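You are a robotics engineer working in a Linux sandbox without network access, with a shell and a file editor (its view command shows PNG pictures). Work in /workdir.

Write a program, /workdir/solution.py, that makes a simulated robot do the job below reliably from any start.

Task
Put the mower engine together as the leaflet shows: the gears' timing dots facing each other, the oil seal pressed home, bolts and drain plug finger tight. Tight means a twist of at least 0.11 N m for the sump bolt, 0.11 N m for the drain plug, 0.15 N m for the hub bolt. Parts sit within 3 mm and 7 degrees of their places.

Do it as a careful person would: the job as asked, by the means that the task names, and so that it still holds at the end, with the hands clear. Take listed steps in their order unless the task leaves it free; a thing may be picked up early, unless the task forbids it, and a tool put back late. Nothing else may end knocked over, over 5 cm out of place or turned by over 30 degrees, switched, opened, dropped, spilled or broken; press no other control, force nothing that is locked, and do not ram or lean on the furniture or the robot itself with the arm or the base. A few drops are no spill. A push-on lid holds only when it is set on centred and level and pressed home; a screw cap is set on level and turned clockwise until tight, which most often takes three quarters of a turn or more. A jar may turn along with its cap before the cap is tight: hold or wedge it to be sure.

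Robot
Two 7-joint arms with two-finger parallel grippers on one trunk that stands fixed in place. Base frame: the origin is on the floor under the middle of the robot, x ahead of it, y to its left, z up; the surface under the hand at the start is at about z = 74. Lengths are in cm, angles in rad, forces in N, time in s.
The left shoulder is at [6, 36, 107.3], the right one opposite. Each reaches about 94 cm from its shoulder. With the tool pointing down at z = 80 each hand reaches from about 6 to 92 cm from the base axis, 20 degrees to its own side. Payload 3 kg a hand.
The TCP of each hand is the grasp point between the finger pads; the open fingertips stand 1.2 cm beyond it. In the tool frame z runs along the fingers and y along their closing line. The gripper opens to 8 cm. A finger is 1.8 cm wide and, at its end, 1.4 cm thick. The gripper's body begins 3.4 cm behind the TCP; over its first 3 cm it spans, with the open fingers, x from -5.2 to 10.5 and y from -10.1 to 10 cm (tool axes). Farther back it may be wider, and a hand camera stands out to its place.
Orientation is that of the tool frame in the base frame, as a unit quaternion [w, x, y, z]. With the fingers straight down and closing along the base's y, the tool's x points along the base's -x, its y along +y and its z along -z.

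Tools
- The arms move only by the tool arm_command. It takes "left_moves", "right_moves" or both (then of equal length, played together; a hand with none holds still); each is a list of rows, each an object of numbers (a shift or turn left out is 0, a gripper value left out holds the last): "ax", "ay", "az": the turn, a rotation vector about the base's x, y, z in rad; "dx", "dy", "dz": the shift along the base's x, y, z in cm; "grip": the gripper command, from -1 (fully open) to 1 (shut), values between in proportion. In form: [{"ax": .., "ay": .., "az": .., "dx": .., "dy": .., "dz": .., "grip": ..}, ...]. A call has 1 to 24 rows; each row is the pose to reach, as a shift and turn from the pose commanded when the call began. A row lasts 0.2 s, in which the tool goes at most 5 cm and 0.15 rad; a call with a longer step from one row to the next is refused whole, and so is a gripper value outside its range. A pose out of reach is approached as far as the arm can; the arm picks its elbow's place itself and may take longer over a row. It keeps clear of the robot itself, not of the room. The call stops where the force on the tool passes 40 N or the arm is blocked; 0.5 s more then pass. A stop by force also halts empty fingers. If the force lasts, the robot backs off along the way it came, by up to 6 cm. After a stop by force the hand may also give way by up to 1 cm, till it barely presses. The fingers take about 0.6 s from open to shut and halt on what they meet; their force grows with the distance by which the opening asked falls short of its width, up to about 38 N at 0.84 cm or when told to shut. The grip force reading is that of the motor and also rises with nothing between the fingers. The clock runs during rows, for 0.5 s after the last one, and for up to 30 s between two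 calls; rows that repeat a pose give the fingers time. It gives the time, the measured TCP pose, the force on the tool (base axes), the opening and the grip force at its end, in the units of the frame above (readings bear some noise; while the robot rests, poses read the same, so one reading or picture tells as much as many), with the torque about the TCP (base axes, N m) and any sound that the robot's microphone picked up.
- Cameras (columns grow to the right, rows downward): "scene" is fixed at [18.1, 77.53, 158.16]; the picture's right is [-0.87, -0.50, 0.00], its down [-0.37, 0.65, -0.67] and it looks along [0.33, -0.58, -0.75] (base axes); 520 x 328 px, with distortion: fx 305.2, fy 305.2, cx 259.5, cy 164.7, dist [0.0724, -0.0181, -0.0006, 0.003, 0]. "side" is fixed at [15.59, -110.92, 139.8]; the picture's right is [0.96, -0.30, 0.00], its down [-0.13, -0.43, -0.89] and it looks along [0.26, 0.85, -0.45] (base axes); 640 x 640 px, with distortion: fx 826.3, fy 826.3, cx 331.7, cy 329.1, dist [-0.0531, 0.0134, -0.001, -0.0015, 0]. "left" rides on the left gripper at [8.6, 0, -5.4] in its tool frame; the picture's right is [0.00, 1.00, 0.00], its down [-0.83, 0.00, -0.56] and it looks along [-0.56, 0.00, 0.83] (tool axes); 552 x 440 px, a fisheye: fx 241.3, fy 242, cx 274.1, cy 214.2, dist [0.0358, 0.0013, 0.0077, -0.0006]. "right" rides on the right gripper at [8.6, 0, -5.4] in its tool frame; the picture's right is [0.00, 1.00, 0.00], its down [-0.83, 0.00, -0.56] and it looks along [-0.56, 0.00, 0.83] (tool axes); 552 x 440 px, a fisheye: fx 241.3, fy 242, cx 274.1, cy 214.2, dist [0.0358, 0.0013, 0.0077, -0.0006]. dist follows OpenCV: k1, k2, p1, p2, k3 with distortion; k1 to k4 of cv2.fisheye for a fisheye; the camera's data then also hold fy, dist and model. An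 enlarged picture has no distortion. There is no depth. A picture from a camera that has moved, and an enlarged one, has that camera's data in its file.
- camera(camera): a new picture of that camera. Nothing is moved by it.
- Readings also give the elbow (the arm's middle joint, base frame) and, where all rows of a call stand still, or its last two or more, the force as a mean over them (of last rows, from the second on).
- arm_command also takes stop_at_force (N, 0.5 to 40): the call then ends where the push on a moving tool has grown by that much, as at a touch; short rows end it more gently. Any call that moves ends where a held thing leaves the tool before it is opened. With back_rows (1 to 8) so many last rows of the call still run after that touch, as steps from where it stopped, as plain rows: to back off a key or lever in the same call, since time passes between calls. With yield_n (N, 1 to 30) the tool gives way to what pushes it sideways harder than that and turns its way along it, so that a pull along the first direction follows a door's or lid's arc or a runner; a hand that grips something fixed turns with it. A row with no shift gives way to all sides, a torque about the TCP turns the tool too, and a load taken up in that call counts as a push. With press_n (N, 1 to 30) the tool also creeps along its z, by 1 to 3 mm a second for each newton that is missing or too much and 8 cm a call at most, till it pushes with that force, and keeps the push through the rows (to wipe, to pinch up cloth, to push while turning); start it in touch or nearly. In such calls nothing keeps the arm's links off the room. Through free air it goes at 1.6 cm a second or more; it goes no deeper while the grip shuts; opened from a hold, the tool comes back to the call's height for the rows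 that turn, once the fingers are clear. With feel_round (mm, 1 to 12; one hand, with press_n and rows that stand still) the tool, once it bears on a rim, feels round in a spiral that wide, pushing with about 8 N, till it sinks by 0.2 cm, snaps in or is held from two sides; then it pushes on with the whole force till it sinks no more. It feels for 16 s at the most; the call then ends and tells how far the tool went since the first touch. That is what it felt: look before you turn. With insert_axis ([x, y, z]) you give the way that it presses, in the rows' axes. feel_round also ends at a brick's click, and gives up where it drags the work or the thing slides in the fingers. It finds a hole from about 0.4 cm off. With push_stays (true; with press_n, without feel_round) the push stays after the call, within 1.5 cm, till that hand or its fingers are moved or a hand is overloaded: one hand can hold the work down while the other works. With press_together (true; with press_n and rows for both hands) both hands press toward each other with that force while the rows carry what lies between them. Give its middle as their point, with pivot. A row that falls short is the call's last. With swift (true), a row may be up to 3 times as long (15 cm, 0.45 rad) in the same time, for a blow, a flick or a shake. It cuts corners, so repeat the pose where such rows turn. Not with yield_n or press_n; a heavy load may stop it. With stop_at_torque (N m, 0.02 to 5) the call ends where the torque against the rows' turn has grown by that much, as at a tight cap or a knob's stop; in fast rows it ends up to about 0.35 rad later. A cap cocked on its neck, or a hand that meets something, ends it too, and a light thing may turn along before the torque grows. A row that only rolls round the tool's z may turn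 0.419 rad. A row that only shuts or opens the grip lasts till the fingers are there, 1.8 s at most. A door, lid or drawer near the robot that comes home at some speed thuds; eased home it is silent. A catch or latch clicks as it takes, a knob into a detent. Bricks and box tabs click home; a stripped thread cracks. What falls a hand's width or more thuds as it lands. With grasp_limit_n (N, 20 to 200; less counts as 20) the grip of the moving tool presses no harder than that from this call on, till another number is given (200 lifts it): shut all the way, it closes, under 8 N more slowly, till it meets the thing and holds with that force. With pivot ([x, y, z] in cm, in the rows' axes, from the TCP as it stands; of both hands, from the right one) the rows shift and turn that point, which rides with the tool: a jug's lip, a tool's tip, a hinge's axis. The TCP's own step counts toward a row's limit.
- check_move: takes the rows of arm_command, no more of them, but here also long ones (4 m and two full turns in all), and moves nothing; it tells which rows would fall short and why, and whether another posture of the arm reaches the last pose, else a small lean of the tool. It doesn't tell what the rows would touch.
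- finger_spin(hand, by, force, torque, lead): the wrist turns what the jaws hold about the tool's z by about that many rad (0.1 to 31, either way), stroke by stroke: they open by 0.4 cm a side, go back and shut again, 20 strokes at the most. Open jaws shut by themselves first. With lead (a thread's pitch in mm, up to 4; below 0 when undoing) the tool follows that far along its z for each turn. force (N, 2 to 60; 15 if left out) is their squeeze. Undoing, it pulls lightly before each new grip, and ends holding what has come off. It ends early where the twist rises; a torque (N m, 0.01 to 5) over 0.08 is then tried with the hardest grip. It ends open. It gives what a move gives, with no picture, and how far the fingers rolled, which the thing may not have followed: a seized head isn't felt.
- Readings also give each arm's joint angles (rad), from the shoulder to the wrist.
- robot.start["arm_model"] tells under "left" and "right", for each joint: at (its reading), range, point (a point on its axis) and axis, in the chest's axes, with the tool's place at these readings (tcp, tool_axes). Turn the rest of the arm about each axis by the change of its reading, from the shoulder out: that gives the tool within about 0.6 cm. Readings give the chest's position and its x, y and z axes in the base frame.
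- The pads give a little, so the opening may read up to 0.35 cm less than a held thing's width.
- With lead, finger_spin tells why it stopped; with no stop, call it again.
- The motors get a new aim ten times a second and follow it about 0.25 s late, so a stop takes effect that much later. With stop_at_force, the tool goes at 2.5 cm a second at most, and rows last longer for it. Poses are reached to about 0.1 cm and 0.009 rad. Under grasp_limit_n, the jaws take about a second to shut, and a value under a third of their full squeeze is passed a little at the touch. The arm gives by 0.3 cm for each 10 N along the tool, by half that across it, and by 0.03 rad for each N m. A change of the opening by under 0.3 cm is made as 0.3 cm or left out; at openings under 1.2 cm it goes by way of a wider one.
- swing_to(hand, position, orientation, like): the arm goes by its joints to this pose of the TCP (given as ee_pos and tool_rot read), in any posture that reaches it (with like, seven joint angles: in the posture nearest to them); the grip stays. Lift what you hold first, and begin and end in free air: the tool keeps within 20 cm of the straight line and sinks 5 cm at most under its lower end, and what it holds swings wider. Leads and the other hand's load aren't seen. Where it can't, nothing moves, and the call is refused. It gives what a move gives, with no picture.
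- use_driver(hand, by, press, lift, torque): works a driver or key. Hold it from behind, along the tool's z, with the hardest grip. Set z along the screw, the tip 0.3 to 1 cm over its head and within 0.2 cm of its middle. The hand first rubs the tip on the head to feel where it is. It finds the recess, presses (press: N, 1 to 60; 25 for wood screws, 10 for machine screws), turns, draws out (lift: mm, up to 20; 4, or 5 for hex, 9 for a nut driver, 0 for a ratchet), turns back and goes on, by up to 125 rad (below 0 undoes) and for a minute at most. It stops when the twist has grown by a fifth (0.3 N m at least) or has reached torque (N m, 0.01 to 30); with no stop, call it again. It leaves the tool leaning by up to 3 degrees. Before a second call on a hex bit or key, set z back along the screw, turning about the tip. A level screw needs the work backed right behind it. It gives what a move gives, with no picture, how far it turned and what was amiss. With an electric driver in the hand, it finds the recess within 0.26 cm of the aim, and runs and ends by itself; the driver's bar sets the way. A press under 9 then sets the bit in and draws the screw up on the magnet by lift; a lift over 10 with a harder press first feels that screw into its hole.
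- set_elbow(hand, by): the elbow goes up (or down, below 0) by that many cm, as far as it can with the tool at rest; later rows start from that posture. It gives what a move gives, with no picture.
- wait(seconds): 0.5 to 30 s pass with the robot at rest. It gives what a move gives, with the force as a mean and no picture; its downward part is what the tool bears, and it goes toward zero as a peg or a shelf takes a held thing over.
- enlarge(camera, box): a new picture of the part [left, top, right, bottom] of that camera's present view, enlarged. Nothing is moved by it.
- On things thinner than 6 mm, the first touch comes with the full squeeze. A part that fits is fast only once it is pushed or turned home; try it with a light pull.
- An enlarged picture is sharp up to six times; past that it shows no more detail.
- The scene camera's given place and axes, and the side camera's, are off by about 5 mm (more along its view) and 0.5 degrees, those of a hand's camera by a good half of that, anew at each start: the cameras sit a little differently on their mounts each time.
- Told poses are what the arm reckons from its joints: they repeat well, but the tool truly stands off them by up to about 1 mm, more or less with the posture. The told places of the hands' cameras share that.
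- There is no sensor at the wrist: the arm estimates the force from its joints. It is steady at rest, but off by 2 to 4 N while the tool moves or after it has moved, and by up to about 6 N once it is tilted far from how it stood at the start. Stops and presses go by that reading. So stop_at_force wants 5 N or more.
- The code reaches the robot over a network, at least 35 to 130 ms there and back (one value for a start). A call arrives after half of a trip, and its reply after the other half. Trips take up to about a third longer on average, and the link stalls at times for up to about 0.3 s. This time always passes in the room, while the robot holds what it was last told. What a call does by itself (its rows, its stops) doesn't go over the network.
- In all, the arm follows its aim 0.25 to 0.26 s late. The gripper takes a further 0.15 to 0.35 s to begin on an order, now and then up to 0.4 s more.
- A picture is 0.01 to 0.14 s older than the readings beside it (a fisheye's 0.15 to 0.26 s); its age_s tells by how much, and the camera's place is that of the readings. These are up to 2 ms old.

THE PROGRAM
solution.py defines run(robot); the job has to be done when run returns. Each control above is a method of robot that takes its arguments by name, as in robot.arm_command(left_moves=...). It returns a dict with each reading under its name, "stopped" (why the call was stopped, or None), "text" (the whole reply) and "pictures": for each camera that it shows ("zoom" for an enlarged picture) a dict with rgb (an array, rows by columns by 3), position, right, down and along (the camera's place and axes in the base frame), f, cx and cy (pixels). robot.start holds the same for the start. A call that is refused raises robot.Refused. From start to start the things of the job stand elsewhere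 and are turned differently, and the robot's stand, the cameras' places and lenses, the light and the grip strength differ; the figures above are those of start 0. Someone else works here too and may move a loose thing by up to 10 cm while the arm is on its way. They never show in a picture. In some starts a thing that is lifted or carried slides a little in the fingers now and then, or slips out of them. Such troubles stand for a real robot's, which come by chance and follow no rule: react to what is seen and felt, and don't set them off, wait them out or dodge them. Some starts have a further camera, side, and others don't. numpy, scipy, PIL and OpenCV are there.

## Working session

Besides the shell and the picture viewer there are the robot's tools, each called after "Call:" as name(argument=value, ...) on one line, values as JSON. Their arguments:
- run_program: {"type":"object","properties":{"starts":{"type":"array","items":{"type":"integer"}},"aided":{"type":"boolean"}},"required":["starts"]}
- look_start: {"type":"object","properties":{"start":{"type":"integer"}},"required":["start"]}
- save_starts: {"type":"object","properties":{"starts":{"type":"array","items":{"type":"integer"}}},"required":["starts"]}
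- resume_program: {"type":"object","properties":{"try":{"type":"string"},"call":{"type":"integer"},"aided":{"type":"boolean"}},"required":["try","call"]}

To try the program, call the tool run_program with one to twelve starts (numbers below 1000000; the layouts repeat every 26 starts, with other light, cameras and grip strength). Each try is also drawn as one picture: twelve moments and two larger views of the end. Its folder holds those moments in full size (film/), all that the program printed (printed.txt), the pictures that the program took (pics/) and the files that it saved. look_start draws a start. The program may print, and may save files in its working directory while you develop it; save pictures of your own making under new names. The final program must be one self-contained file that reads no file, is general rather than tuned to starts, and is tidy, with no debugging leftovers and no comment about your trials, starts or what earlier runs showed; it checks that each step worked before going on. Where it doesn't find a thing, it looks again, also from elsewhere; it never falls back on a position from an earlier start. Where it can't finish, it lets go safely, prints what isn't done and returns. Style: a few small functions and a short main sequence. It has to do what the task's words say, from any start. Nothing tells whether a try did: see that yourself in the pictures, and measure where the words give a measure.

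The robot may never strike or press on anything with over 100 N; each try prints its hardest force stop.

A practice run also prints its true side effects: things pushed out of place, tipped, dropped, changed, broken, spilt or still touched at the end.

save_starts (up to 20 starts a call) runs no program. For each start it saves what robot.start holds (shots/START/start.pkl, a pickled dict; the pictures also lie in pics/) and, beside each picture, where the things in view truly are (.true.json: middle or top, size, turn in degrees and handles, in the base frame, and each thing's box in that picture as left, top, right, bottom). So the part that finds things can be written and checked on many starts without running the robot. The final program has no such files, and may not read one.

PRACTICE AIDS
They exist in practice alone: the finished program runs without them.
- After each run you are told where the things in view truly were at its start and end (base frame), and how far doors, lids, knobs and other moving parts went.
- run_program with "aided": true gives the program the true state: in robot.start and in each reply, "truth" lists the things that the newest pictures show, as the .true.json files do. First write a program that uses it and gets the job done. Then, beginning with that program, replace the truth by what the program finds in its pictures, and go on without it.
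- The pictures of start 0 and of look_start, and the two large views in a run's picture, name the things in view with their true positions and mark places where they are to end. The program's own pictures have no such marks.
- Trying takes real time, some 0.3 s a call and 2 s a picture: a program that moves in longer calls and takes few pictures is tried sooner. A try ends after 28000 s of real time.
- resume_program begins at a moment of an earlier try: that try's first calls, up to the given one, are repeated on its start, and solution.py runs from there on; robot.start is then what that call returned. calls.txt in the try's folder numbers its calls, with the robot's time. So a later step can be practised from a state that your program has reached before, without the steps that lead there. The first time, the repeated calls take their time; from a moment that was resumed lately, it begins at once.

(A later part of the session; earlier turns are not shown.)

```bash
cd /workdir; cat src/a_geometry.py src/b_models.py src/c_vision.py
```

```text
"""Assemble the mower engine in the order of its leaflet.

Every part is a small model made of upright prisms. The models are fitted to the edges in the hand
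cameras' pictures, and the same prisms keep the hands clear of the bench. Lengths are in cm.
"""
import collections
import contextlib
import functools
import itertools
import math

import cv2
import numpy as np
from scipy.spatial.transform import Rotation

inv = np.linalg.inv
norm = np.linalg.norm
rad = math.radians
X, Y, Z = np.eye(3)


# ------------------------------------------------------------------------------------- geometry

def turn(vector):
    return Rotation.from_rotvec(vector).as_matrix()


def pose(place=(0, 0, 0), axes=np.eye(3)):
    frame = np.eye(4)
    frame[:3, :3], frame[:3, 3] = axes, place
    return frame


def flat(x, y, z=0., yaw=0.):
    return pose((x, y, z), turn(yaw * Z))


def shifted(frame, shift):
    return pose(frame[:3, 3] + shift, frame[:3, :3])


def turned(frame, vector, centre):
    """The frame turned by a rotation vector about a point."""
    rotation = turn(vector)
    return pose(centre + rotation @ (frame[:3, 3] - centre), rotation @ frame[:3, :3])


def carry(frame, points):
    return np.asarray(points) @ frame[:3, :3].T + frame[:3, 3]


def rotation_between(start, end):
    return Rotation.from_matrix(end[:3, :3] @ start[:3, :3].T).as_rotvec()


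def heading(vector):
    return math.atan2(vector[1], vector[0])


def wrap(angle, period=2 * math.pi):
    return (angle + period / 2) % period - period / 2


def unit(vectors):
    return vectors / (norm(vectors, axis=-1, keepdims=True) + 1e-12)


def tilt_of(frame):
    return math.acos(np.clip(frame[2, 2], -1, 1))


def laid(frame):
    """The frame of a lying thing, rolled so that its y axis is level."""
    axis, side = frame[:3, 2], unit(np.cross(Z, frame[:3, 2]))
    return pose(frame[:3, 3], np.c_[np.cross(side, axis), side, axis])


def grid(*ranges):
    return np.array(list(itertools.product(*ranges)), float)


def hull(circles, steps):
    angles = (np.arange(steps) + .5) * 2 * math.pi / steps
    ring = np.c_[np.cos(angles), np.sin(angles)]
    points = (circles[:, None, :2] + circles[:, None, 2:] * ring).reshape(-1, 2)
    return cv2.convexHull(points.astype('f4'))[:, 0].astype(float)


class Prism:
    """An upright solid over the hull of circles (x, y, r); with a wall thickness it is hollow."""

    def __init__(self, circles, low, high, wall=None, seen='top bottom side'):
        self.circles = np.array(circles, float).reshape(-1, 3)
        self.low, self.high, self.wall, self.seen = low, high, wall, seen
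        corners = hull(self.circles, 24)
        sides = np.roll(corners, -1, 0) - corners
        self.normals = unit(np.c_[sides[:, 1], -sides[:, 0]])
        self.offsets = (self.circles[:, :2] @ self.normals.T + self.circles[:, 2:]).max(0)
        self.planes = np.r_[np.c_[self.normals, 0 * self.offsets, self.offsets], [(*Z, high), (*-Z, -low)]].T
        self.middle = (corners.min(0) + corners.max(0)) / 2
        self.radius = norm(corners - self.middle, axis=1).max()

    def beside(self, points):
        """Level distance from the outer outline."""
        if len(self.circles) == 1:
            return norm(points[..., :2] - self.circles[0, :2], axis=-1) - self.circles[0, 2]
        return (points[..., :2] @ self.normals.T - self.offsets).max(-1)

    def distance(self, points):
        side = self.beside(points)
        if self.wall:
            side = np.maximum(side, -side - self.wall)
        end = np.maximum(points[..., 2] - self.high, self.low - points[..., 2])
        return np.hypot(np.maximum(side, 0), np.maximum(end, 0)) + np.minimum(np.maximum(side, end), 0)

    def hides(self, points, eye, skin=.025):
        ray = eye - points
        room, rate = self.planes[3] - skin - points @ self.planes[:3], ray @ self.planes[:3] + 1e-12
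        enter = np.where(rate < 0, room / rate, 0).max(1, initial=0)
        leave = np.where(rate > 0, room / rate, 1).min(1, initial=1)
        hidden = enter < leave
        if self.wall:
            ends = points + np.stack([enter, leave])[..., None] * ray
            hidden &= self.beside(ends).max(0) > skin - self.wall
        return hidden

    def outlines(self, spacing):
        """Points along the outer and the inner outline, with normals that point into the air."""
        for inset, sign in ((0, 1), (self.wall, -1))[:2 if self.wall else 1]:
            corners = hull(self.circles - [0, 0, inset], 96)
            corners = np.r_[corners, corners[:1]]
            length = np.r_[0, np.cumsum(norm(np.diff(corners, axis=0), axis=1))]
            count = max(16, int(length[-1] / spacing))
            at = (np.arange(count) + .5) * length[-1] / count
            point, ahead, behind = (np.c_[np.interp(at + d, length, corners[:, 0]),
                                          np.interp(at + d, length, corners[:, 1]), 0 * at] for d in (0, .02, -.02))
            yield point, sign * np.cross(unit(ahead - behind), Z)


class Gear(Prism):
    """A toothed disc; flank lists (radius, half width) from a tooth's root to its tip."""

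    def __init__(self, count, first, flank, low, high):
        super().__init__([(0, 0, flank[-1][0] - .1)], low, high, seen='top')
        self.count, self.first, self.flank = count, first, np.array(flank)

    def outlines(self, spacing):
        side = np.c_[self.flank, 0 * self.flank[:, 0]]
        side = np.r_[side * [1, -1, 1], side[::-1]]
        point, normal = (side[1:] + side[:-1]) / 2, np.cross(unit(side[1:] - side[:-1]), Z)
        turns = turn((self.first + np.arange(self.count) * 2 * math.pi / self.count)[:, None] * Z)
        yield (point @ turns.mT).reshape(-1, 3), (normal @ turns.mT).reshape(-1, 3)


def disc(radius, low, high, bore=0, at=(0, 0), **options):
    return Prism([(*at, radius)], low, high, radius - bore if bore else None, **options)


def box(x0, x1, y0, y1, low, high, **options):
    return Prism([(x, y, 0) for x in (x0, x1) for y in (y0, y1)], low, high, **options)


def hexagon(width, low, high, at=(0, 0), **options):
    corners = [(at[0] + width / 3 ** .5 * math.sin(a), at[1] + width / 3 ** .5 * math.cos(a), 0)
               for a in np.arange(6) * math.pi / 3]
    return Prism(corners, low, high, **options)


class Model:
    """A union of prisms, with the edges that a camera can see on it."""

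    def __init__(self, prisms, spacing=.15):
        self.prisms, self.spacing = prisms, spacing
        self.height = max(prism.high for prism in prisms)
        self.radius = max(norm(prism.middle) + prism.radius for prism in prisms)
        self.balls = np.array([(*prism.middle, (prism.low + prism.high) / 2,
                                math.hypot(prism.radius, (prism.high - prism.low) / 2)) for prism in prisms])

    def distance(self, points):
        return np.min([prism.distance(points) for prism in self.prisms], 0)

    def bare(self, points, owner):
        return np.all([(prism is owner) | (prism.distance(points) > 0) for prism in self.prisms], 0)

    def hides(self, points, eye):
        hidden = np.zeros(len(points), bool)
        if len(points):
            start = points.mean(0)
            ray, off = eye - start, self.balls[:, :3] - start
            gaps = norm(off - np.outer(np.clip(off @ ray / (ray @ ray), 0, 1), ray), axis=1) - self.balls[:, 3]
            for k in np.flatnonzero(gaps < norm(points - start, axis=1).max()):
                hidden |= self.prisms[k].hides(points, eye)
        return hidden

    def creases(self):
        found = [np.zeros((0, 9))]
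        for prism in self.prisms:
            for point, normal in prism.outlines(self.spacing):
                for name, z, inward in (('top', prism.high, -Z), ('bottom', prism.low, Z)):
                    if name in prism.seen:
                        edge = point + z * Z
                        bare = self.bare(edge + .03 * (normal + inward), prism)
                        found.append(np.c_[edge, np.cross(Z, normal), edge - .1 * normal][bare])
        return np.concatenate(found)

    def edges(self, eye):
        """Rows of (point, tangent, a spot on the material beside it) that are visible from eye."""
        found = [self.creases]
        for prism in self.prisms:
            x, y, radius = prism.circles[0]
            away = math.hypot(eye[0] - x, eye[1] - y)
            if 'side' in prism.seen and len(prism.circles) == 1 and away > 1.5 * radius:
                heights = np.arange(prism.low + self.spacing / 2, prism.high, self.spacing)
                for sign in (-1, 1):
                    angle = heading((eye[0] - x, eye[1] - y)) + sign * math.acos(radius / away)
                    normal = np.array([math.cos(angle), math.sin(angle), 0])
                    edge = np.array([x, y, 0]) + radius * normal + heights[:, None] * Z
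                    bare = self.bare(edge + .03 * normal, prism)
                    found.append(np.c_[edge, np.tile(Z, (len(edge), 1)), edge - .15 * normal][bare])
        found = np.concatenate(found)
        return found[~self.hides(found[:, :3], eye)]

    def on_side(self):
        """The pose in which a round thing lies on a floor, with its axis towards x."""
        profile = np.array([(z, prism.radius) for prism in self.prisms for z in (prism.low, prism.high)])
        spine = np.arange(.02, self.height, .04)
        weight = np.max([prism.radius ** 2 * (prism.low < spine) * (spine < prism.high) for prism in self.prisms], 0)
        tilts = np.radians(np.arange(40, 140, .5))
        drops = (np.outer(np.sin(tilts), profile[:, 1]) - np.outer(np.cos(tilts), profile[:, 0])).max(1)
        k = np.argmin(drops + np.cos(tilts) * np.average(spine, weights=weight) + 9 * (abs(tilts - math.pi / 2) > .6))
        return pose(drops[k] * Z, turn(tilts[k] * Y))

    def skin(self, spacing):
        """Points spread over the outer surface."""
        found = []
        for prism in self.prisms:
            rim = next(prism.outlines(spacing))[0]
            rim = np.r_[rim, np.c_[prism.circles[:, :2], 0 * prism.circles[:, 2]]]
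            heights = np.linspace(prism.low, prism.high, 2 + int((prism.high - prism.low) / spacing))
            found += [rim + z * Z for z in heights]
            axis = np.arange(-prism.radius, prism.radius, spacing)
            lid = np.array([(*(prism.middle + (x, y)), 0) for x in axis for y in axis])
            found += [lid[prism.beside(lid) < 0] + z * Z for z in (prism.low, prism.high)]
        return np.concatenate(found)


# --------------------------------------------------------------------------------------- models
# The bench frame has its origin on the bench top under the crankshaft; the cylinder points along x.

BOLT_HOLES = [(-8.03, -4.90), (4.50, 8.965), (4.29, -4.81), (-6.30, 7.866)]
DOWEL_HOLES = [(-1.924, -6.307), (-.872, 11.05)]
CAM, GOVERNOR, STRAINER, DRAIN = (0, 5.4), (-5.01, 4.04), (-5.39, -2.40), (-2.98, 5.79)


def wall(grown=0.):
    return [(*at, radius + grown) for at, radius in
            (((0, 0), 5.79), (CAM, 5.08), (GOVERNOR, 3.18), (STRAINER, 2.98))]


def ears(holes, radius, high, bore):
    return [disc(radius, 0, high, bore, at, seen='top') for at in holes]


PLATE = box(-10.18, 8.37, -8.38, 12.77, 0, .6, seen='')
CRANK = [disc(1.25, 7, 13.9, seen='side'), disc(1.1, 13.9, 18., seen='side'), disc(.96, 18., 18.15, .61, seen='top')]
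CASE = Model([Prism(wall(), 0, 8, .78, seen='top'), *ears(BOLT_HOLES, .985, 8, .435), *ears(DOWEL_HOLES, .985, 8, .53),
              *CRANK, PLATE, disc(4, 0, 6.25, seen=''), disc(1.5, 0, 7, seen=''),
              disc(1.44, 0, 7.22, 1.17, STRAINER, seen='top'), disc(.8, 0, 7, at=GOVERNOR, seen=''),
              disc(.35, 7, 10, at=GOVERNOR, seen='side'),
              box(5.6, 8.5, -3, 3, 0, 7, seen=''), box(8.3, 12.15, -3.9, 3.9, 0, 7.6, seen=''),
              *(disc(.55, 0, 1.1, at=(x, y), seen='') for x in (-9.48, 7.67) for y in (-7.68, 12.07))], .25)
RACKS = Model([box(-7.7, -4.2, -39.2, -19.4, 0, 4.75), box(-15.2, -11.7, -35.4, -27.3, 0, 1.35),
               box(-1.15, 2.2, -16.15, -12.45, 0, 3.), box(7, 10.6, 29.4, 33, 0, 2.1),
               box(4.8, 5.9, -36.8, -16.8, 0, 1.2), box(11.1, 12.2, -36.8, -16.8, 0, 1.2),
               box(5.9, 11.1, -27.6, -26, 0, .4), disc(1.7, 0, 1.4, at=(-13.5, -21.3)),
               disc(1.2, 0, 2.2, at=(-13.5, -21.3))], .4)


def flange_bolt(tip, radius, length, flange, head, top):
    return Model([disc(tip, 0, .24, seen='bottom'), disc(radius, .24, length, seen='side bottom'),
                  disc(flange, length, length + .18, seen='top bottom'),
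                  hexagon(head, length + .18, top, seen='top')], .08)


MODELS = {
    'crank gear': Model([Gear(18, rad(10), [(1.577, .164), (1.8, .134), (1.98, .06)], 0, 1.2),
                         disc(1.554, 1.2, 2.19, 1.267, seen='top side')]),
    'camshaft': Model([disc(.7, 0, 4.7, seen=''), disc(1.3, 1.6, 4.7, seen=''),
                       Gear(36, rad(5), [(3.33, .174), (3.6, .132), (3.767, .048)], 4.7, 5.8),
                       disc(.72, 5.8, 7.85, seen='top side'), disc(.525, 7.85, 8, seen='top')], .1),
    'strainer': Model([disc(.92, 0, .08, seen=''), disc(1, .08, 2.92), disc(.92, 2.92, 3, seen='top')], .1),
    'governor gear': Model([Gear(16, 0, [(1.377, .152), (1.6, .119), (1.773, .057)], 0, 1.17),
                            disc(.796, 1.17, 2.05, .374)], .1),
    'washer': Model([disc(1.9, 0, .3, 1.28)]),
    'spool': Model([disc(1, 0, .23), disc(.65, .23, 1.31), disc(.55, 1.31, 1.41, seen='top')], .1),
    'dowel': Model([disc(.35, 0, .15, seen=''), disc(.5, .15, 2.25), disc(.35, 2.25, 2.4, seen='top')], .08),
    'gasket': Model([Prism(wall(.04), 0, .12, .87, seen='top'), *ears(BOLT_HOLES, 1.02, .12, .43),
                     *ears(DOWEL_HOLES, 1.02, .12, .5)], .25),
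    'cover': Model([Prism(wall(-.4), 0, 2.96, seen='top'), Prism(wall(), 0, 1.06, seen=''),
                    *ears(BOLT_HOLES, .985, 2.96, .453), *ears(DOWEL_HOLES, .985, 1.06, .537),
                    disc(2.18, 2.96, 5.28, 1.77, seen='top side'), disc(1.9, 2.96, 4.65, 1.27, seen='top'),
                    disc(1.08, 2.96, 3.46, .65, DRAIN, seen='top')], .2),
    'sump bolt': flange_bolt(.26, .385, 4.2, .84, 1.25, 5.19),
    'drain plug': Model([disc(.6, 0, 1.2, seen='side bottom'), disc(1.14, 1.2, 1.37, seen='top bottom'),
                         hexagon(1.68, 1.37, 2.15, seen='top')], .1),
    'seal': Model([disc(1.69, 0, .76, 1.275)]),
    'pulley': Model([disc(2.4, 0, .15, 1.125, seen='bottom'), disc(1.6, .15, 1.65, 1.125, seen=''),
                     disc(2.4, 1.65, 1.8, 1.125, seen='top')]),
    'hub': Model([disc(1.6, 0, 2.45, 1.125, seen='bottom side'), disc(2.6, 2.45, 3.12, .53),
                  disc(2.52, 3.12, 3.2, .62, seen='top')]),
    'hub bolt': flange_bolt(.33, .47, 2.38, 1.1, 1.62, 3.38),
}

HAND_BODY = [box(-2.1, 2.1, -10.1, 10.1, -5, -3.4), box(-2.6, 2.6, -10.1, 10.1, -7, -5),
             box(-3.15, 3.15, -10.1, 10.1, -10.5, -7), box(-5.25, -2, -1.7, 1.7, -8.2, -4.4)]
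HAND_REAR = [box(8.3, 10.9, -1.3, 1.3, -6, -4.8), box(7.5, 10.9, -1.3, 1.3, -8.4, -6), box(3, 7.5, -.8, .8, -9.8, -7.),
             disc(4.4, -16, -10.5), box(-3, 3, -8.5, -2, -14.5, -10.7)]
BODY_SKIN = Model(HAND_BODY + HAND_REAR).skin(.9)


def fingers(opening):
    steps = ((0, 1.4, -.6, 1.2), (.3, 2.1, -1.5, -.6), (.8, 2.7, -3.4, -1.5))
    return [box(-.9, .9, side * (opening / 2 + inner), side * (opening / 2 + outer), low, high)
            for side in (-1, 1) for inner, outer, low, high in steps]


# --------------------------------------------------------------------------------------- vision

TOP_HUE = np.array([-.115, .098])


class View:
    """One picture with its camera; mount is the correction of the camera's told place."""

    def __init__(self, picture, mount, screens=()):
        self.lens, self.rgb, self.screens = picture, picture.get('rgb'), list(screens)
        u, _, v = np.linalg.svd(np.c_[picture['right'], picture['down'], picture['along']])
        self.told = pose(picture['position'], u @ v)
        self.set_mount(mount)

    def set_mount(self, mount):
        self.mount = np.array(mount, float)
        self.frame = self.told @ pose(mount[:3], turn(mount[3:]))
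        self.eye = self.frame[:3, 3]

    def pixels(self, points):
        x, y, z = np.moveaxis((points - self.eye) @ self.frame[:3, :3], -1, 0)
        if self.lens.get('model') == 'fisheye':
            off = np.hypot(x, y) + 1e-9
            angle = np.arctan2(off, z)
            gain = angle * np.polyval([*self.lens['dist'][::-1], 1], angle ** 2) / off
        else:
            gain = 1 / np.maximum(z, .1)
        return np.stack([self.lens['f'] * gain * x + self.lens['cx'],
                         self.lens.get('fy', self.lens['f']) * gain * y + self.lens['cy']], -1)

    def scale(self, point):
        """Pixels per cm at a point."""
        return self.lens['f'] / max(2., (point - self.eye) @ self.frame[:3, 2])

    def covers(self, pixels, border=3):
        middle = (np.array(self.rgb.shape[1::-1]) - 1) / 2
        return np.logical_and(*(abs(pixels[..., k] - middle[k]) < middle[k] - border for k in (0, 1)))

    def sees(self, points, screens=()):
        clear = self.covers(self.pixels(points))
        for model, frame in (*self.screens, *screens):
            back = inv(frame)
            clear[clear] = ~model.hides(carry(back, points[clear]), carry(back, self.eye))
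        return clear

    def tones(self):
        return cv2.GaussianBlur(np.sqrt(self.rgb.astype('f4') + 4), (0, 0), 1.1)

    def hues(self):
        """Log ratios of red to green and of green to blue, balanced on the green bench top."""
        hues = -np.diff(np.log(self.tones), axis=-1)
        green = (hues[..., 0] < -.05) & (hues[..., 1] > 0)
        return hues - (np.median(hues[green], 0) - TOP_HUE) if green.mean() > .1 else hues

    @property
    def green(self):
        return (self.hues[..., 0] < -.06) & (self.hues[..., 1] > -.02)

    def likeness(self, hue):
        """How well each pixel has a hue, from 0 to 1."""
        hue = np.array(hue)
        nearest = np.clip(self.hues @ hue / (hue @ hue), .6, 1.4)[..., None] * hue
        return np.exp(-(norm(self.hues - nearest, axis=-1) / (.065 + .15 * norm(hue))) ** 2)

    def outlined(self, screens, margin=.2):
        """Which pixels show the screens, or lie within a margin of them."""
        covered = np.zeros(self.rgb.shape[:2], 'u1')
        for model, frame in screens:
            for prism in model.prisms:
                rims = [carry(frame, np.r_[rim + prism.low * Z, rim + prism.high * Z] + margin * np.r_[out, out])
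                        for rim, out in prism.outlines(1.)]
                rims = [rim[(rim - self.eye) @ self.frame[:3, 2] > 1] for rim in rims[:1 + (prism.high < 1)]]
                if min(map(len, rims)) > 2:
                    shapes = [cv2.convexHull(self.pixels(rim).round().astype('i4')) for rim in rims]
                    cv2.fillPoly(covered, shapes, 1)
        return covered > 0

    def reddened(self):
        """The same view with only its redness as tones."""
        view = View(self.lens, self.mount, self.screens)
        view.tones = np.maximum(self.tones[..., :1] - self.tones[..., 1:2], -.3).repeat(3, -1)
        return view

    def sample(self, pixels):
        grid = pixels.astype('f4').reshape(len(pixels), -1, 2)
        return cv2.remap(self.tones, grid, None, cv2.INTER_LINEAR, borderMode=cv2.BORDER_REPLICATE).reshape(
            *pixels.shape[:-1], 3)

    def slopes(self):
        return [cv2.Sobel(self.tones, -1, *order, scale=1 / 8) for order in ((1, 0), (0, 1))]

    def grain(self):
        """The slope of the tones that noise alone gives."""
        return max(.02, float(np.percentile(norm(self.slopes[0][::3, ::3], axis=-1), 45)))

    def edge_maps(self):
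        """How clearly each pixel lies on an edge, for eight directions of the edge's normal."""
        dx, dy = self.slopes
        xx, xy, yy = ((a * b).sum(-1) for a, b in ((dx, dx), (dx, dy), (dy, dy)))
        across = [np.sqrt(np.maximum(0, xx * math.cos(a) ** 2 + xy * math.sin(2 * a) + yy * math.sin(a) ** 2))
                  for a in np.arange(8) * math.pi / 8]
        excess = np.stack([across[k] - 1.5 * across[k - 4] for k in range(8)], -1) - 1.5 * self.grain
        return (255 * np.tanh(np.maximum(excess, 0) / (.05 + 2 * self.grain))).astype('u1')

    def model_edges(self, model, frame, screens):
        """The visible edge points of a model, their pixel normals and spots on its material."""
        edges = model.edges(carry(inv(frame), self.eye))
        edges = edges[self.sees(carry(frame, edges[:, :3]), screens)]
        points = carry(frame, edges[:, :3])
        along = self.pixels(carry(frame, edges[:, :3] + .01 * edges[:, 3:6])) - self.pixels(points)
        return points, unit(along[:, ::-1] * [1, -1]), carry(frame, edges[:, 6:])

    def match(self, pixels, normals, reach):
        """For each pixel, how far along its normal the likeliest edge lies, and whether there is one."""
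        steps = np.arange(-math.ceil(reach) - 2, math.ceil(reach) + 3.)
        profile = self.sample(pixels[:, None] + normals[:, None] * steps[:, None])
        slope, steps = norm(profile[:, 2:] - profile[:, :-2], axis=-1) / 2, steps[2:-2]
        before, here, after = slope[:, :-2], slope[:, 1:-1], slope[:, 2:]
        peak = (here >= before) & (here > after) & (here > .02 + 2.5 * self.grain)
        best = np.argmax(peak * np.sqrt(here) * np.exp(-1.2 * (steps / reach) ** 2), 1)
        rows = np.arange(len(pixels)), best
        fraction = (before - after)[rows] / np.minimum(2 * (before - 2 * here + after)[rows], -1e-6)
        return steps[best] + np.clip(fraction, -.5, .5), peak[rows]


def search(model, views, frames, shifts, step, screens=()):
    """Edge scores of the model, for each of the frames under each of the shifts."""
    scores, counts = np.zeros((2, len(frames), len(shifts)))
    for view in views:
        width = 1 + 2 * int(.6 * step * view.scale(frames[0][:3, 3]))
        maps = cv2.dilate(view.edge_maps, cv2.getStructuringElement(cv2.MORPH_ELLIPSE, (width, width)))
        for k, frame in enumerate(frames):
            points, normals, _ = view.model_edges(model, frame, screens)
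            some = slice(None, None, 1 + len(points) // 160)
            pixels = view.pixels(points[some] + shifts[:, None])
            inside = view.covers(pixels)
            u, v = np.moveaxis((pixels + .5).astype(int) * inside[..., None], -1, 0)
            way = np.round(np.arctan2(normals[some, 1], normals[some, 0]) * 8 / math.pi).astype(int) % 8
            scores[k] += (maps[v, u, way] * inside).sum(1) / 255
            counts[k] += inside.sum(1)
    return scores / np.maximum(counts, 1 + .6 * counts.max())


def likeliest(model, views, frames, shifts, step, screens=(), pull=.05):
    """The best of the searched poses; pull is what a cm of shift costs."""
    scores = search(model, views, frames, shifts, step, screens) - pull * norm(shifts, axis=1)
    k, j = np.unravel_index(scores.argmax(), scores.shape)
    return shifted(frames[k], shifts[j])


def refine(model, views, frame, slack, reach=.3, screens=(), axes=np.eye(3), centre=(0, 0, 0)):
    """Fit a model's pose to the pictures' edges; returns the pose and the share of edges that fit.

    slack is the spread of shift and turn (about centre) along the given axes. Six more numbers
    set the cameras' mount free as well.
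    """
    slack = np.r_[slack, np.zeros(12 - len(slack))]
    free, mount, middle = np.flatnonzero(slack), views[0].mount, carry(frame, centre)

    def state(x):
        for view in views if slack[6:].any() else ():
            view.set_mount(mount + x[6:])
        return shifted(turned(frame, axes @ x[3:6], middle), axes @ x[:3])

    x, share = np.zeros(12), 0.
    for spread in np.geomspace(reach, .05, 3 + int(reach / .1)).tolist() + [.05]:
        now, pairs, total = state(x), [], 0
        for view in views:
            points, normals, _ = view.model_edges(model, now, screens)
            total += len(points)
            if len(points):
                width, pixels = max(2., spread * view.scale(middle)), view.pixels(points)
                offset, found = view.match(pixels, normals, width)
                goals = (pixels * normals).sum(1) + offset
                pairs.append((view, carry(inv(now), points[found]), normals[found], goals[found], .3 * width))

        def misses(x):
            now = state(x)
            return np.concatenate([((view.pixels(carry(now, points)) * normals).sum(1) - goals) / sigma
                                   for view, points, normals, goals, sigma in pairs])

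        if sum(len(pair[1]) for pair in pairs) < 12:
            return frame, 0.
        miss, prior = misses(x), x[free] / slack[free]
        rates = np.array([(misses(x + 1e-3 * slack * (np.arange(12) == k)) - miss) / 1e-3 for k in free]).T
        step = np.zeros(len(free))
        for _ in range(6):
            weighted = rates.T * .3 / (1 + (miss + rates @ step) ** 2) ** 1.5
            step = -np.linalg.solve(weighted @ rates + np.eye(len(free)), weighted @ miss + prior)
        x[free] += step * slack[free]
        share = np.exp(-(miss + rates @ step) ** 2 / 8).sum() / total
    return state(x), share
```

```bash
cd /workdir; cat src/d_arms.py src/f_handling.py
```

```text
# ----------------------------------------------------------------------------------------- arms

DOWN = pose(axes=np.diag([-1., 1., -1.]))
CAMERA_PLACE = (8.6, 0, -5.4)


class Trouble(Exception):
    """A step went wrong; the text says how."""


class Arm:
    """The kinematics of one arm, for many postures at once."""

    def __init__(self, start, name):
        model, chest = start['arm_model'][name], pose(start['chest position'], np.array(start['chest axes']).T)
        self.zero, self.range = np.array(model['at']), np.array(model['range'])
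        self.points, self.axes = carry(chest, model['point']), unit(np.array(model['axis']) @ chest[:3, :3].T)
        self.tool = chest @ pose(model['tcp'], np.array(model['tool_axes']).T)
        self.shoulder = self.points[0]

    def forward(self, joints):
        frames = np.tile(np.eye(4), (len(joints), 1, 1))
        points, axes = np.zeros((2, len(joints), 7, 3))
        for k in range(7):
            axes[:, k] = frames[:, :3, :3] @ self.axes[k]
            points[:, k] = frames[:, :3, :3] @ self.points[k] + frames[:, :3, 3]
            frames[:, :3, 3] -= points[:, k]
            frames[:, :3] = turn(axes[:, k] * (joints[:, k] - self.zero[k])[:, None]) @ frames[:, :3]
            frames[:, :3, 3] += points[:, k]
        return frames @ self.tool, points, axes

    def solve(self, goals, joints, rounds=30):
        """Postures for the goals from the given ones, and their strain (inf where none is found)."""
        low, high = (self.range + [.1, -.1]).T
        for step in range(rounds + 1):
            tools, points, axes = self.forward(joints)
            error = np.c_[(goals[:, :3, 3] - tools[:, :3, 3]) / 30,
                          Rotation.from_matrix(goals[:, :3, :3] @ tools[:, :3, :3].mT).as_rotvec()]
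            pinch = np.maximum(0, low + .4 - joints) - np.maximum(0, joints - high + .4)
            if step == rounds:
                strain = 4 * (pinch ** 2).sum(1) + .3 * joints[:, 2] ** 2 + .1 * joints[:, 4] ** 2
                return joints, np.where((norm(error, axis=1) < .004) & (joints[:, 3] > .35), strain, np.inf)
            rates = np.concatenate([np.cross(axes, tools[:, None, :3, 3] - points) / 30, axes], 2).mT
            ease = (pinch - joints * [0, 0, .15, 0, .05, 0, 0]) * (step < rounds - 8)
            rest = error - (rates @ ease[..., None])[..., 0]
            change = ease + (rates.mT @ np.linalg.solve(rates @ rates.mT + 1e-3 * np.eye(6), rest[..., None]))[..., 0]
            joints = np.clip(joints + change / np.maximum(1, 2.5 * abs(change).max(1, keepdims=True)), low, high)

    def postures(self, goals):
        """The easiest posture for each goal, and its strain."""
        seeds = np.tile([0, .3, 0, 1.7, 0, 1.2, 0], (3, len(goals), 1))
        seeds[..., 0] = np.arctan2(*(goals[:, 1::-1, 3] - self.shoulder[1::-1]).T) * self.axes[0, 2]
        seeds[..., 6] = np.array([-2.7, -.8, 1.1])[:, None]
        joints, strain = self.solve(np.tile(goals, (3, 1, 1)), seeds.reshape(-1, 7))
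        best = strain.reshape(3, -1).argmin(0) * len(goals) + np.arange(len(goals))
        return joints[best], strain[best]

    def balls(self, joints):
        """Centres of balls of about 5.5 cm radius that fill the forearm and the wrist."""
        _, points, axes = self.forward(joints)
        elbow, wrist, across = points[:, 3], points[:, 4], axes[:, 5]
        return np.stack([wrist + share * (elbow - wrist) + side * across
                         for share in (0, .2, .4) for side in (-7, 0, 7)], 1)


class Hand:
    """One arm with its gripper and camera."""

    def __init__(self, robot, name, readings):
        self.robot, self.name, self.readings = robot, name, readings
        self.arm, self.mount = Arm(robot.start, name), np.zeros(6)
        self.lens = {key: value for key, value in robot.start['pictures'][name].items() if key != 'rgb'}
        self.size = np.array(robot.start['pictures'][name]['rgb'].shape[1::-1])
        self.offset, told = np.zeros(3), View(self.lens, self.mount).told
        self.offset = told[:3, 3] - carry(self.tool, CAMERA_PLACE)
        self.camera, self.aim = inv(self.tool) @ told, self.tool
        self.load, self.snaps = None, 0

    def call(self, control, **arguments):
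        try:
            reply = getattr(self.robot, control)(**arguments)
        except self.robot.Refused as refusal:
            raise Trouble(f'{control} was refused: {refusal}') from refusal
        self.readings.update(reply)
        self.snaps += 'snap' in reply['text'].partition('heard')[2]
        return reply

    def reading(self, name):
        return np.array(self.readings[f'{self.name}_{name}'])

    @property
    def tool(self):
        """The tool's pose, as the camera's told place has it."""
        axes = Rotation.from_quat(np.roll(self.reading('tool_rot'), -1)).as_matrix()
        return pose(self.reading('ee_pos') + self.offset, axes)

    @property
    def opening(self):
        return float(self.reading('opening'))

    def note_aim(self, aim, reply):
        """Keep track of the commanded pose; after a stop it is the measured one."""
        near = norm((aim - self.tool)[:3, 3]) < .3 and norm(rotation_between(aim, self.tool)) < .03
        self.aim = aim if near and not reply['stopped'] else self.tool
        return not reply['stopped']

    def send(self, steps, grip=None, **options):
        """Play rows of shift and turn; returns whether nothing stopped them."""
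        rows = [dict(zip(('dx', 'dy', 'dz', 'ax', 'ay', 'az'), map(float, step))) for step in steps]
        if grip is not None:
            for row, opening in zip(rows, np.broadcast_to(grip, len(rows))):
                row['grip'] = float(np.clip(1 - opening / 4, -1, 1))
        reply = self.call('arm_command', **{self.name + '_moves': rows}, **options)
        aim = shifted(turned(self.aim, steps[-1][3:], self.aim[:3, 3]), steps[-1][:3])
        return self.note_aim(self.tool if 'press_n' in options else aim, reply)

    def grip(self, opening, **options):
        self.send(np.zeros((2, 6)), opening, **options)

    def move(self, goal, guard=None, stride=3., **options):
        """Go straight to a pose; a guard stops at that force. Returns whether nothing stopped it."""
        way = np.r_[goal[:3, 3] - self.aim[:3, 3], rotation_between(self.aim, goal)]
        count = math.ceil(max(norm(way[:3]) / stride, norm(way[3:]) / .12, 1))
        if guard:
            options['stop_at_force'] = guard
        for done in range(0, count, 22):
            shares = np.minimum(np.arange(1, min(22, count - done) + 3), min(22, count - done)) / count
            if not self.send(shares[:, None] * way, **options):
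                return False
        return True

    def creep(self, goal, guard=10., stride=1.):
        """A guarded move that goes on as long as it gains ground. Returns the distance still to go."""
        left = math.inf
        for _ in range(6):
            free = self.move(goal, guard, stride)
            before, left = left, norm(goal[:3, 3] - self.tool[:3, 3])
            if free or left < .05 or left > before - .08:
                break
        return left

    def press(self, force, rows=12):
        """Push straight down, giving way to the sides; the push stays on afterwards."""
        self.send(np.zeros((rows, 6)), press_n=force, yield_n=2, insert_axis=[0, 0, -1])

    def stroke(self, start, opening, angle, torque):
        """Let go, roll back to the start pose, grip and roll clockwise; returns whether the torque ended it."""
        back = rotation_between(self.aim, start) @ self.aim[:3, 2]
        roll, rest = np.r_[0, 0, 0, self.aim[:3, 2]], np.r_[(start - self.aim)[:3, 3], rotation_between(self.aim, start)]
        rows = [0 * roll, *np.outer(np.linspace(0, back, math.ceil(abs(back) / .41) + 1)[1:], roll), rest, rest]
        if not self.send(rows, [opening] * (len(rows) - 1) + [0], grasp_limit_n=200):
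            raise Trouble('the hand met something as it turned')
        rows = np.outer(np.linspace(0, angle, math.ceil(angle / .41) + 1)[1:], np.r_[0, 0, 0, self.aim[:3, 2]])
        return not self.send(rows, stop_at_torque=torque)

    def swing(self, goal, joints):
        turn_to = np.roll(Rotation.from_matrix(goal[:3, :3]).as_quat(), 1)
        reply = self.call('swing_to', hand=self.name, position=(goal[:3, 3] - self.offset).tolist(),
                          orientation=turn_to.tolist(), like=joints.tolist())
        return self.note_aim(goal, reply)

    def view_from(self, tool):
        """What the camera would see from a pose of the tool; it has no picture."""
        camera = tool @ self.camera
        axes = dict(zip(('right', 'down', 'along', 'position'), camera[:3].T))
        return View({**self.lens, **axes}, self.mount, [(Model(HAND_BODY + fingers(self.opening)), tool)])

    def framed(self, pixels):
        """Which pixels lie in the part of the picture that the hand leaves free."""
        return (pixels > 10).all(-1) & (pixels < (self.size[0] - 10, self.lens['cy'] + 70)).all(-1)

    def look(self, points=None):
        """An enlarged picture that takes in the points, or else the whole picture."""
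        aim = self.view_from(self.tool)
        if points is None:
            picture = self.call('camera', camera=self.name)['pictures'][self.name]
        else:
            pixels = np.clip(aim.pixels(points), 20, (self.size[0] - 20, self.lens['cy'] + 135))
            half = np.clip(np.ptp(pixels, axis=0).max() / 2, 46, 170)
            middle = np.clip((pixels.min(0) + pixels.max(0)) / 2, half, self.size - half)
            frame = np.r_[middle - half, middle + half].astype(int).tolist()
            picture = self.call('enlarge', camera=self.name, box=frame)['pictures']['zoom']
        drift = picture['position'] - carry(self.tool, CAMERA_PLACE)
        self.offset, self.aim = self.offset + drift, shifted(self.aim, drift / 2)
        return View(picture, self.mount, self.view_from(self.tool).screens)


# ------------------------------------------------------------------------------------- handling

Dot = collections.namedtuple('Dot', 'place weights contrast')
DOTS = {'crank gear': Dot((0, 1.75, 1.2), (0, 1, -1), .15), 'camshaft': Dot((0, -3.05, 5.8), (-1, 0, 0), .12)}


def rise(scene, hand):
    gap = scene.level + CRUISE - hand.tool[2, 3]
    if gap > 1:
        lifts = np.minimum([.4, 1, 2, 3.5, 6, *range(9, int(gap) + 8, 4)], gap)
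        hand.send(np.outer(lifts[:np.argmax(lifts) + 1], [0, 0, 1, 0, 0, 0]))


def cruise(scene, hand, goal, joints):
    """Swing to a pose high above the bench; in stages, if the arm can't do it at once."""
    try:
        arrived = hand.swing(goal, joints)
    except Trouble:
        postures = np.linspace(hand.reading('joint angles'), joints, 5)[1:]
        tools = hand.arm.forward(postures)[0]
        tools[:, 2, 3], tools[-1] = np.maximum(tools[:, 2, 3], scene.level + CRUISE), goal
        arrived = all(map(hand.swing, tools, hand.arm.solve(tools, postures)[0]))
    if not arrived:
        raise Trouble('the arm was stopped on its way')


def park(scene, hand):
    goal = pose((30, math.copysign(62, hand.arm.shoulder[1]), scene.level + CRUISE + 4)) @ DOWN
    if norm(goal[:3, 3] - hand.tool[:3, 3]) > 3:
        rise(scene, hand)
        cruise(scene, hand, goal, hand.arm.postures(goal[None])[0][0])


def fly(scene, hand, tool, joints):
    """Bring a hand to cruising height above a pose; the other hand makes room first."""
    rise(scene, hand)
    for other in scene.hands:
        if other is not hand:
            park(scene, other)
    cruise(scene, hand, scene.perch(hand, tool), joints)


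def lower(scene, hand, goal, opening=None, last=0.):
    """Down to a pose: briskly through free air, guarded near things and over the last stretch."""
    skin = hand_skin(round(hand.opening, 1))
    brisk = max(last, scene.level + 11 - goal[2, 3], lift_needed(scene.blocks(), spread(goal[None], skin), skin[:, 3] + 2)[0])
    if hand.tool[2, 3] > goal[2, 3] + brisk + 1:
        hand.move(raised(goal, brisk), stride=4, grip=opening)
    elif opening:
        hand.grip(opening)
    if norm(goal[:3, 3] - hand.tool[:3, 3]) > .15 and hand.creep(goal) > .3:
        raise Trouble('the hand met something on its way down')


def locate(scene, thing, views, span=1., sweep=None):
    """Fit a resting thing to the pictures, within span of its known place; returns the share of edges that fit."""
    model, screens, centre = thing.model, scene.screens(thing), (0, 0, thing.model.height / 2)
    sweep = sweep or min(.3, span / model.radius / 4 * (1 + 2 * thing.lying))
    angles = np.linspace(-sweep, sweep, max(7, int(sweep / .05))) if thing.lying or not thing.round else [0]
    frames = [turned(thing.frame, angle * Z, carry(thing.frame, centre)) for angle in angles]
    steps = np.linspace(-span, span, 21)
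    frame = likeliest(model, views, frames, grid(steps, steps, [0]), span / 10, screens, .03 / span)
    if thing.kind in THREADED:
        frame = likeliest(model, views, thing.rolls(frame), grid(*[steps[9:12]] * 2, [0]), span / 10, screens)
    spin, reach = .08 * (not thing.round), max(.12, span / 6)
    if thing.lying:
        axes, middle = laid(frame)[:3, [2, 1, 0]], carry(frame, centre)
        rest = flat(0, 0, scene.floor(middle), heading(frame[:3, 2])) @ model.on_side @ inv(laid(frame)) @ frame
        rest = shifted(rest, (middle - carry(rest, centre)) * [1, 1, 0])
        frame, share = refine(model, views, frame, (.2, .2, .15, spin, .05, .05), reach, screens, axes, centre)
        rest, other = refine(model, views, rest, (.2, .2, .01, spin, 0, .05), reach + .1, screens, axes, centre)
        frame, share = laid(rest if other > share - .08 else frame), max(share, other)
    else:
        frame, share = refine(model, views, frame, (.2, .2, .05, 0, 0, spin), reach, screens)
    thing.frame = frame if share > .35 else thing.frame
    return share


def read_dot(scene, thing, views):
    """Turn a gear's frame by whole teeth to where its timing dot shows; returns whether it shows."""
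    dot = DOTS[thing.kind]
    frames = thing.frame @ spins(next(prism.count for prism in thing.model.prisms if isinstance(prism, Gear)))
    points, contrast, weight = spread(frames, dot.place + grid(*[(-.07, .07)] * 2, [0])), 0, 1e-9
    for view in views:
        seen = view.sees(points.mean(1) + .1 * Z, scene.screens()) * view.scale(thing.place)
        tone = np.log(view.sample(view.pixels(points)).mean(1)) @ dot.weights
        contrast, weight = contrast + seen * (tone - np.maximum(np.roll(tone, 2), np.roll(tone, -2))), weight + seen
    contrast = contrast / weight + np.zeros(len(frames))
    second, best = np.argsort(contrast)[-2:]
    clear = contrast[best] > max(dot.contrast, 1.6 * contrast[second])
    thing.frame = frames[best * clear]
    return clear


def ferry(scene, hand, thing, grasp, goal, joints):
    """Carry the held thing to above a tool pose, as low as the things on the way allow."""
    start, end = hand.reading('joint angles'), hand.arm.solve(goal[None], joints[None])[0][0]
    legs = math.ceil(max(norm(goal[:3, 3] - hand.tool[:3, 3]) / 9, abs(end - start).max() / .5))
    postures = np.linspace(start, end, 6 * legs + 1)
    tools = hand.arm.forward(postures)[0]
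    tools[0], tools[-1] = hand.aim, goal
    tools[:-1, 2, 3] = hand.aim[2, 3]
    points = np.r_[hand_skin(round(hand.opening, 1))[:, :3], carry(inv(grasp), thing.model.skin(.8))]
    balls = hand.arm.balls(hand.arm.solve(tools, postures)[0])
    blocks = [box(-200, 200, -200, 200, 0, scene.level + 4), *scene.blocks()]
    lifts = np.maximum(lift_needed(blocks, spread(tools, points), np.full(len(points), 1.8)),
                       lift_needed(blocks, balls, np.full(balls.shape[1], 6.)))
    heights = np.maximum.accumulate(tools[:, 2, 3] + lifts)[[*range(6, len(tools), 6), -1]]
    tools = raised(tools[::6], heights - tools[::6, 2, 3])
    postures = hand.arm.solve(tools, postures[::6])[0]
    if not (hand.move(tools[0], stride=1) and all(map(hand.swing, tools[1:], postures[1:]))):
        raise Trouble(f'the {thing.kind} slipped out')


def regard(scene, hand, thing, grasp):
    """Look at the held thing; returns the tool's true pose in the thing's frame."""
    across = unit(grasp[:, 1] * [1, 1, 0, 0])
    squash = np.eye(4) - np.outer(across, across) * (thing.kind == 'seal') * (1 - (hand.opening + .05) / FITS['seal'].width)
    thing.frame, model = hand.tool @ inv(grasp) @ squash, thing.model
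    view, screens, centre = hand.look(thing.corners(.8)), scene.screens(), grasp[:3, 3]
    views = [view.reddened() if thing.kind == 'gasket' else view]
    side, up = hand.tool[:3, 1], thing.frame[:3, 2]
    axes, spin = np.c_[unit(np.cross(side, up)), side, up], .06 * (not thing.round)

    def fitted(frame, tilt, handicap):
        slack = (.15, .06, .1, .4 * tilt, tilt, spin)
        frame, share = refine(model, views, frame, slack, .15 + model.radius * tilt, screens, axes, centre)
        return share - handicap, frame

    shifts = grid(np.linspace(-.3, .3, 7), np.linspace(-.15, .15, 5), (-.1, 0, .1)) @ axes.T
    near = likeliest(model, views, thing.rolls(thing.frame), shifts, .1, screens, .2)
    fits = [fitted(near, 0, 0), fitted(near, .06, .06)]
    if max(fit[0] for fit in fits) < .7:
        turns = grid([0], np.linspace(-.3, .3, 9), np.linspace(-.18, .18, 9) if model.radius > 5 else [0]) @ axes.T
        frames = [turned(frame, vector, hand.tool[:3, 3]) for vector in turns for frame in thing.rolls(thing.frame)]
        shifts = grid(np.linspace(-.6, .6, 9), [0], np.linspace(-1.2, .3, 11)) @ axes.T
        fits.append(fitted(likeliest(model, views, frames, shifts, .15 + model.radius / 50, screens), .06, .1))
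    share, frame = max(fits, key=lambda fit: fit[0])
    thing.frame = frame @ inv(squash)
    if share < .35:
        raise Trouble(f'the {thing.kind} is not seen in the hand')
    return inv(thing.frame) @ hand.tool


def sight_case(scene, hand, near, held=()):
    """How far from its known place this hand sees the engine round a point, and the pictures."""
    views = [hand.look(), hand.look(near + 4 * grid((-1, 1), (-1, 1), (0,)))]
    target = next((thing for thing in scene.things if thing.kind == 'cover' and thing.seated), scene.case)
    screens = scene.screens(target) + [(thing.model, thing.frame) for thing in held]
    shifts = grid(*[np.linspace(-.4, .4, 11)] * 2, (-.12, 0, .12))
    frame = likeliest(target.model, views, [target.frame], shifts, .08, screens, .1)
    frame, share = refine(target.model, views, frame, (.1, .1, .06, 0, 0, 0), .12, screens)
    return (frame[:3, 3] - target.place) * (share > .3), views
```

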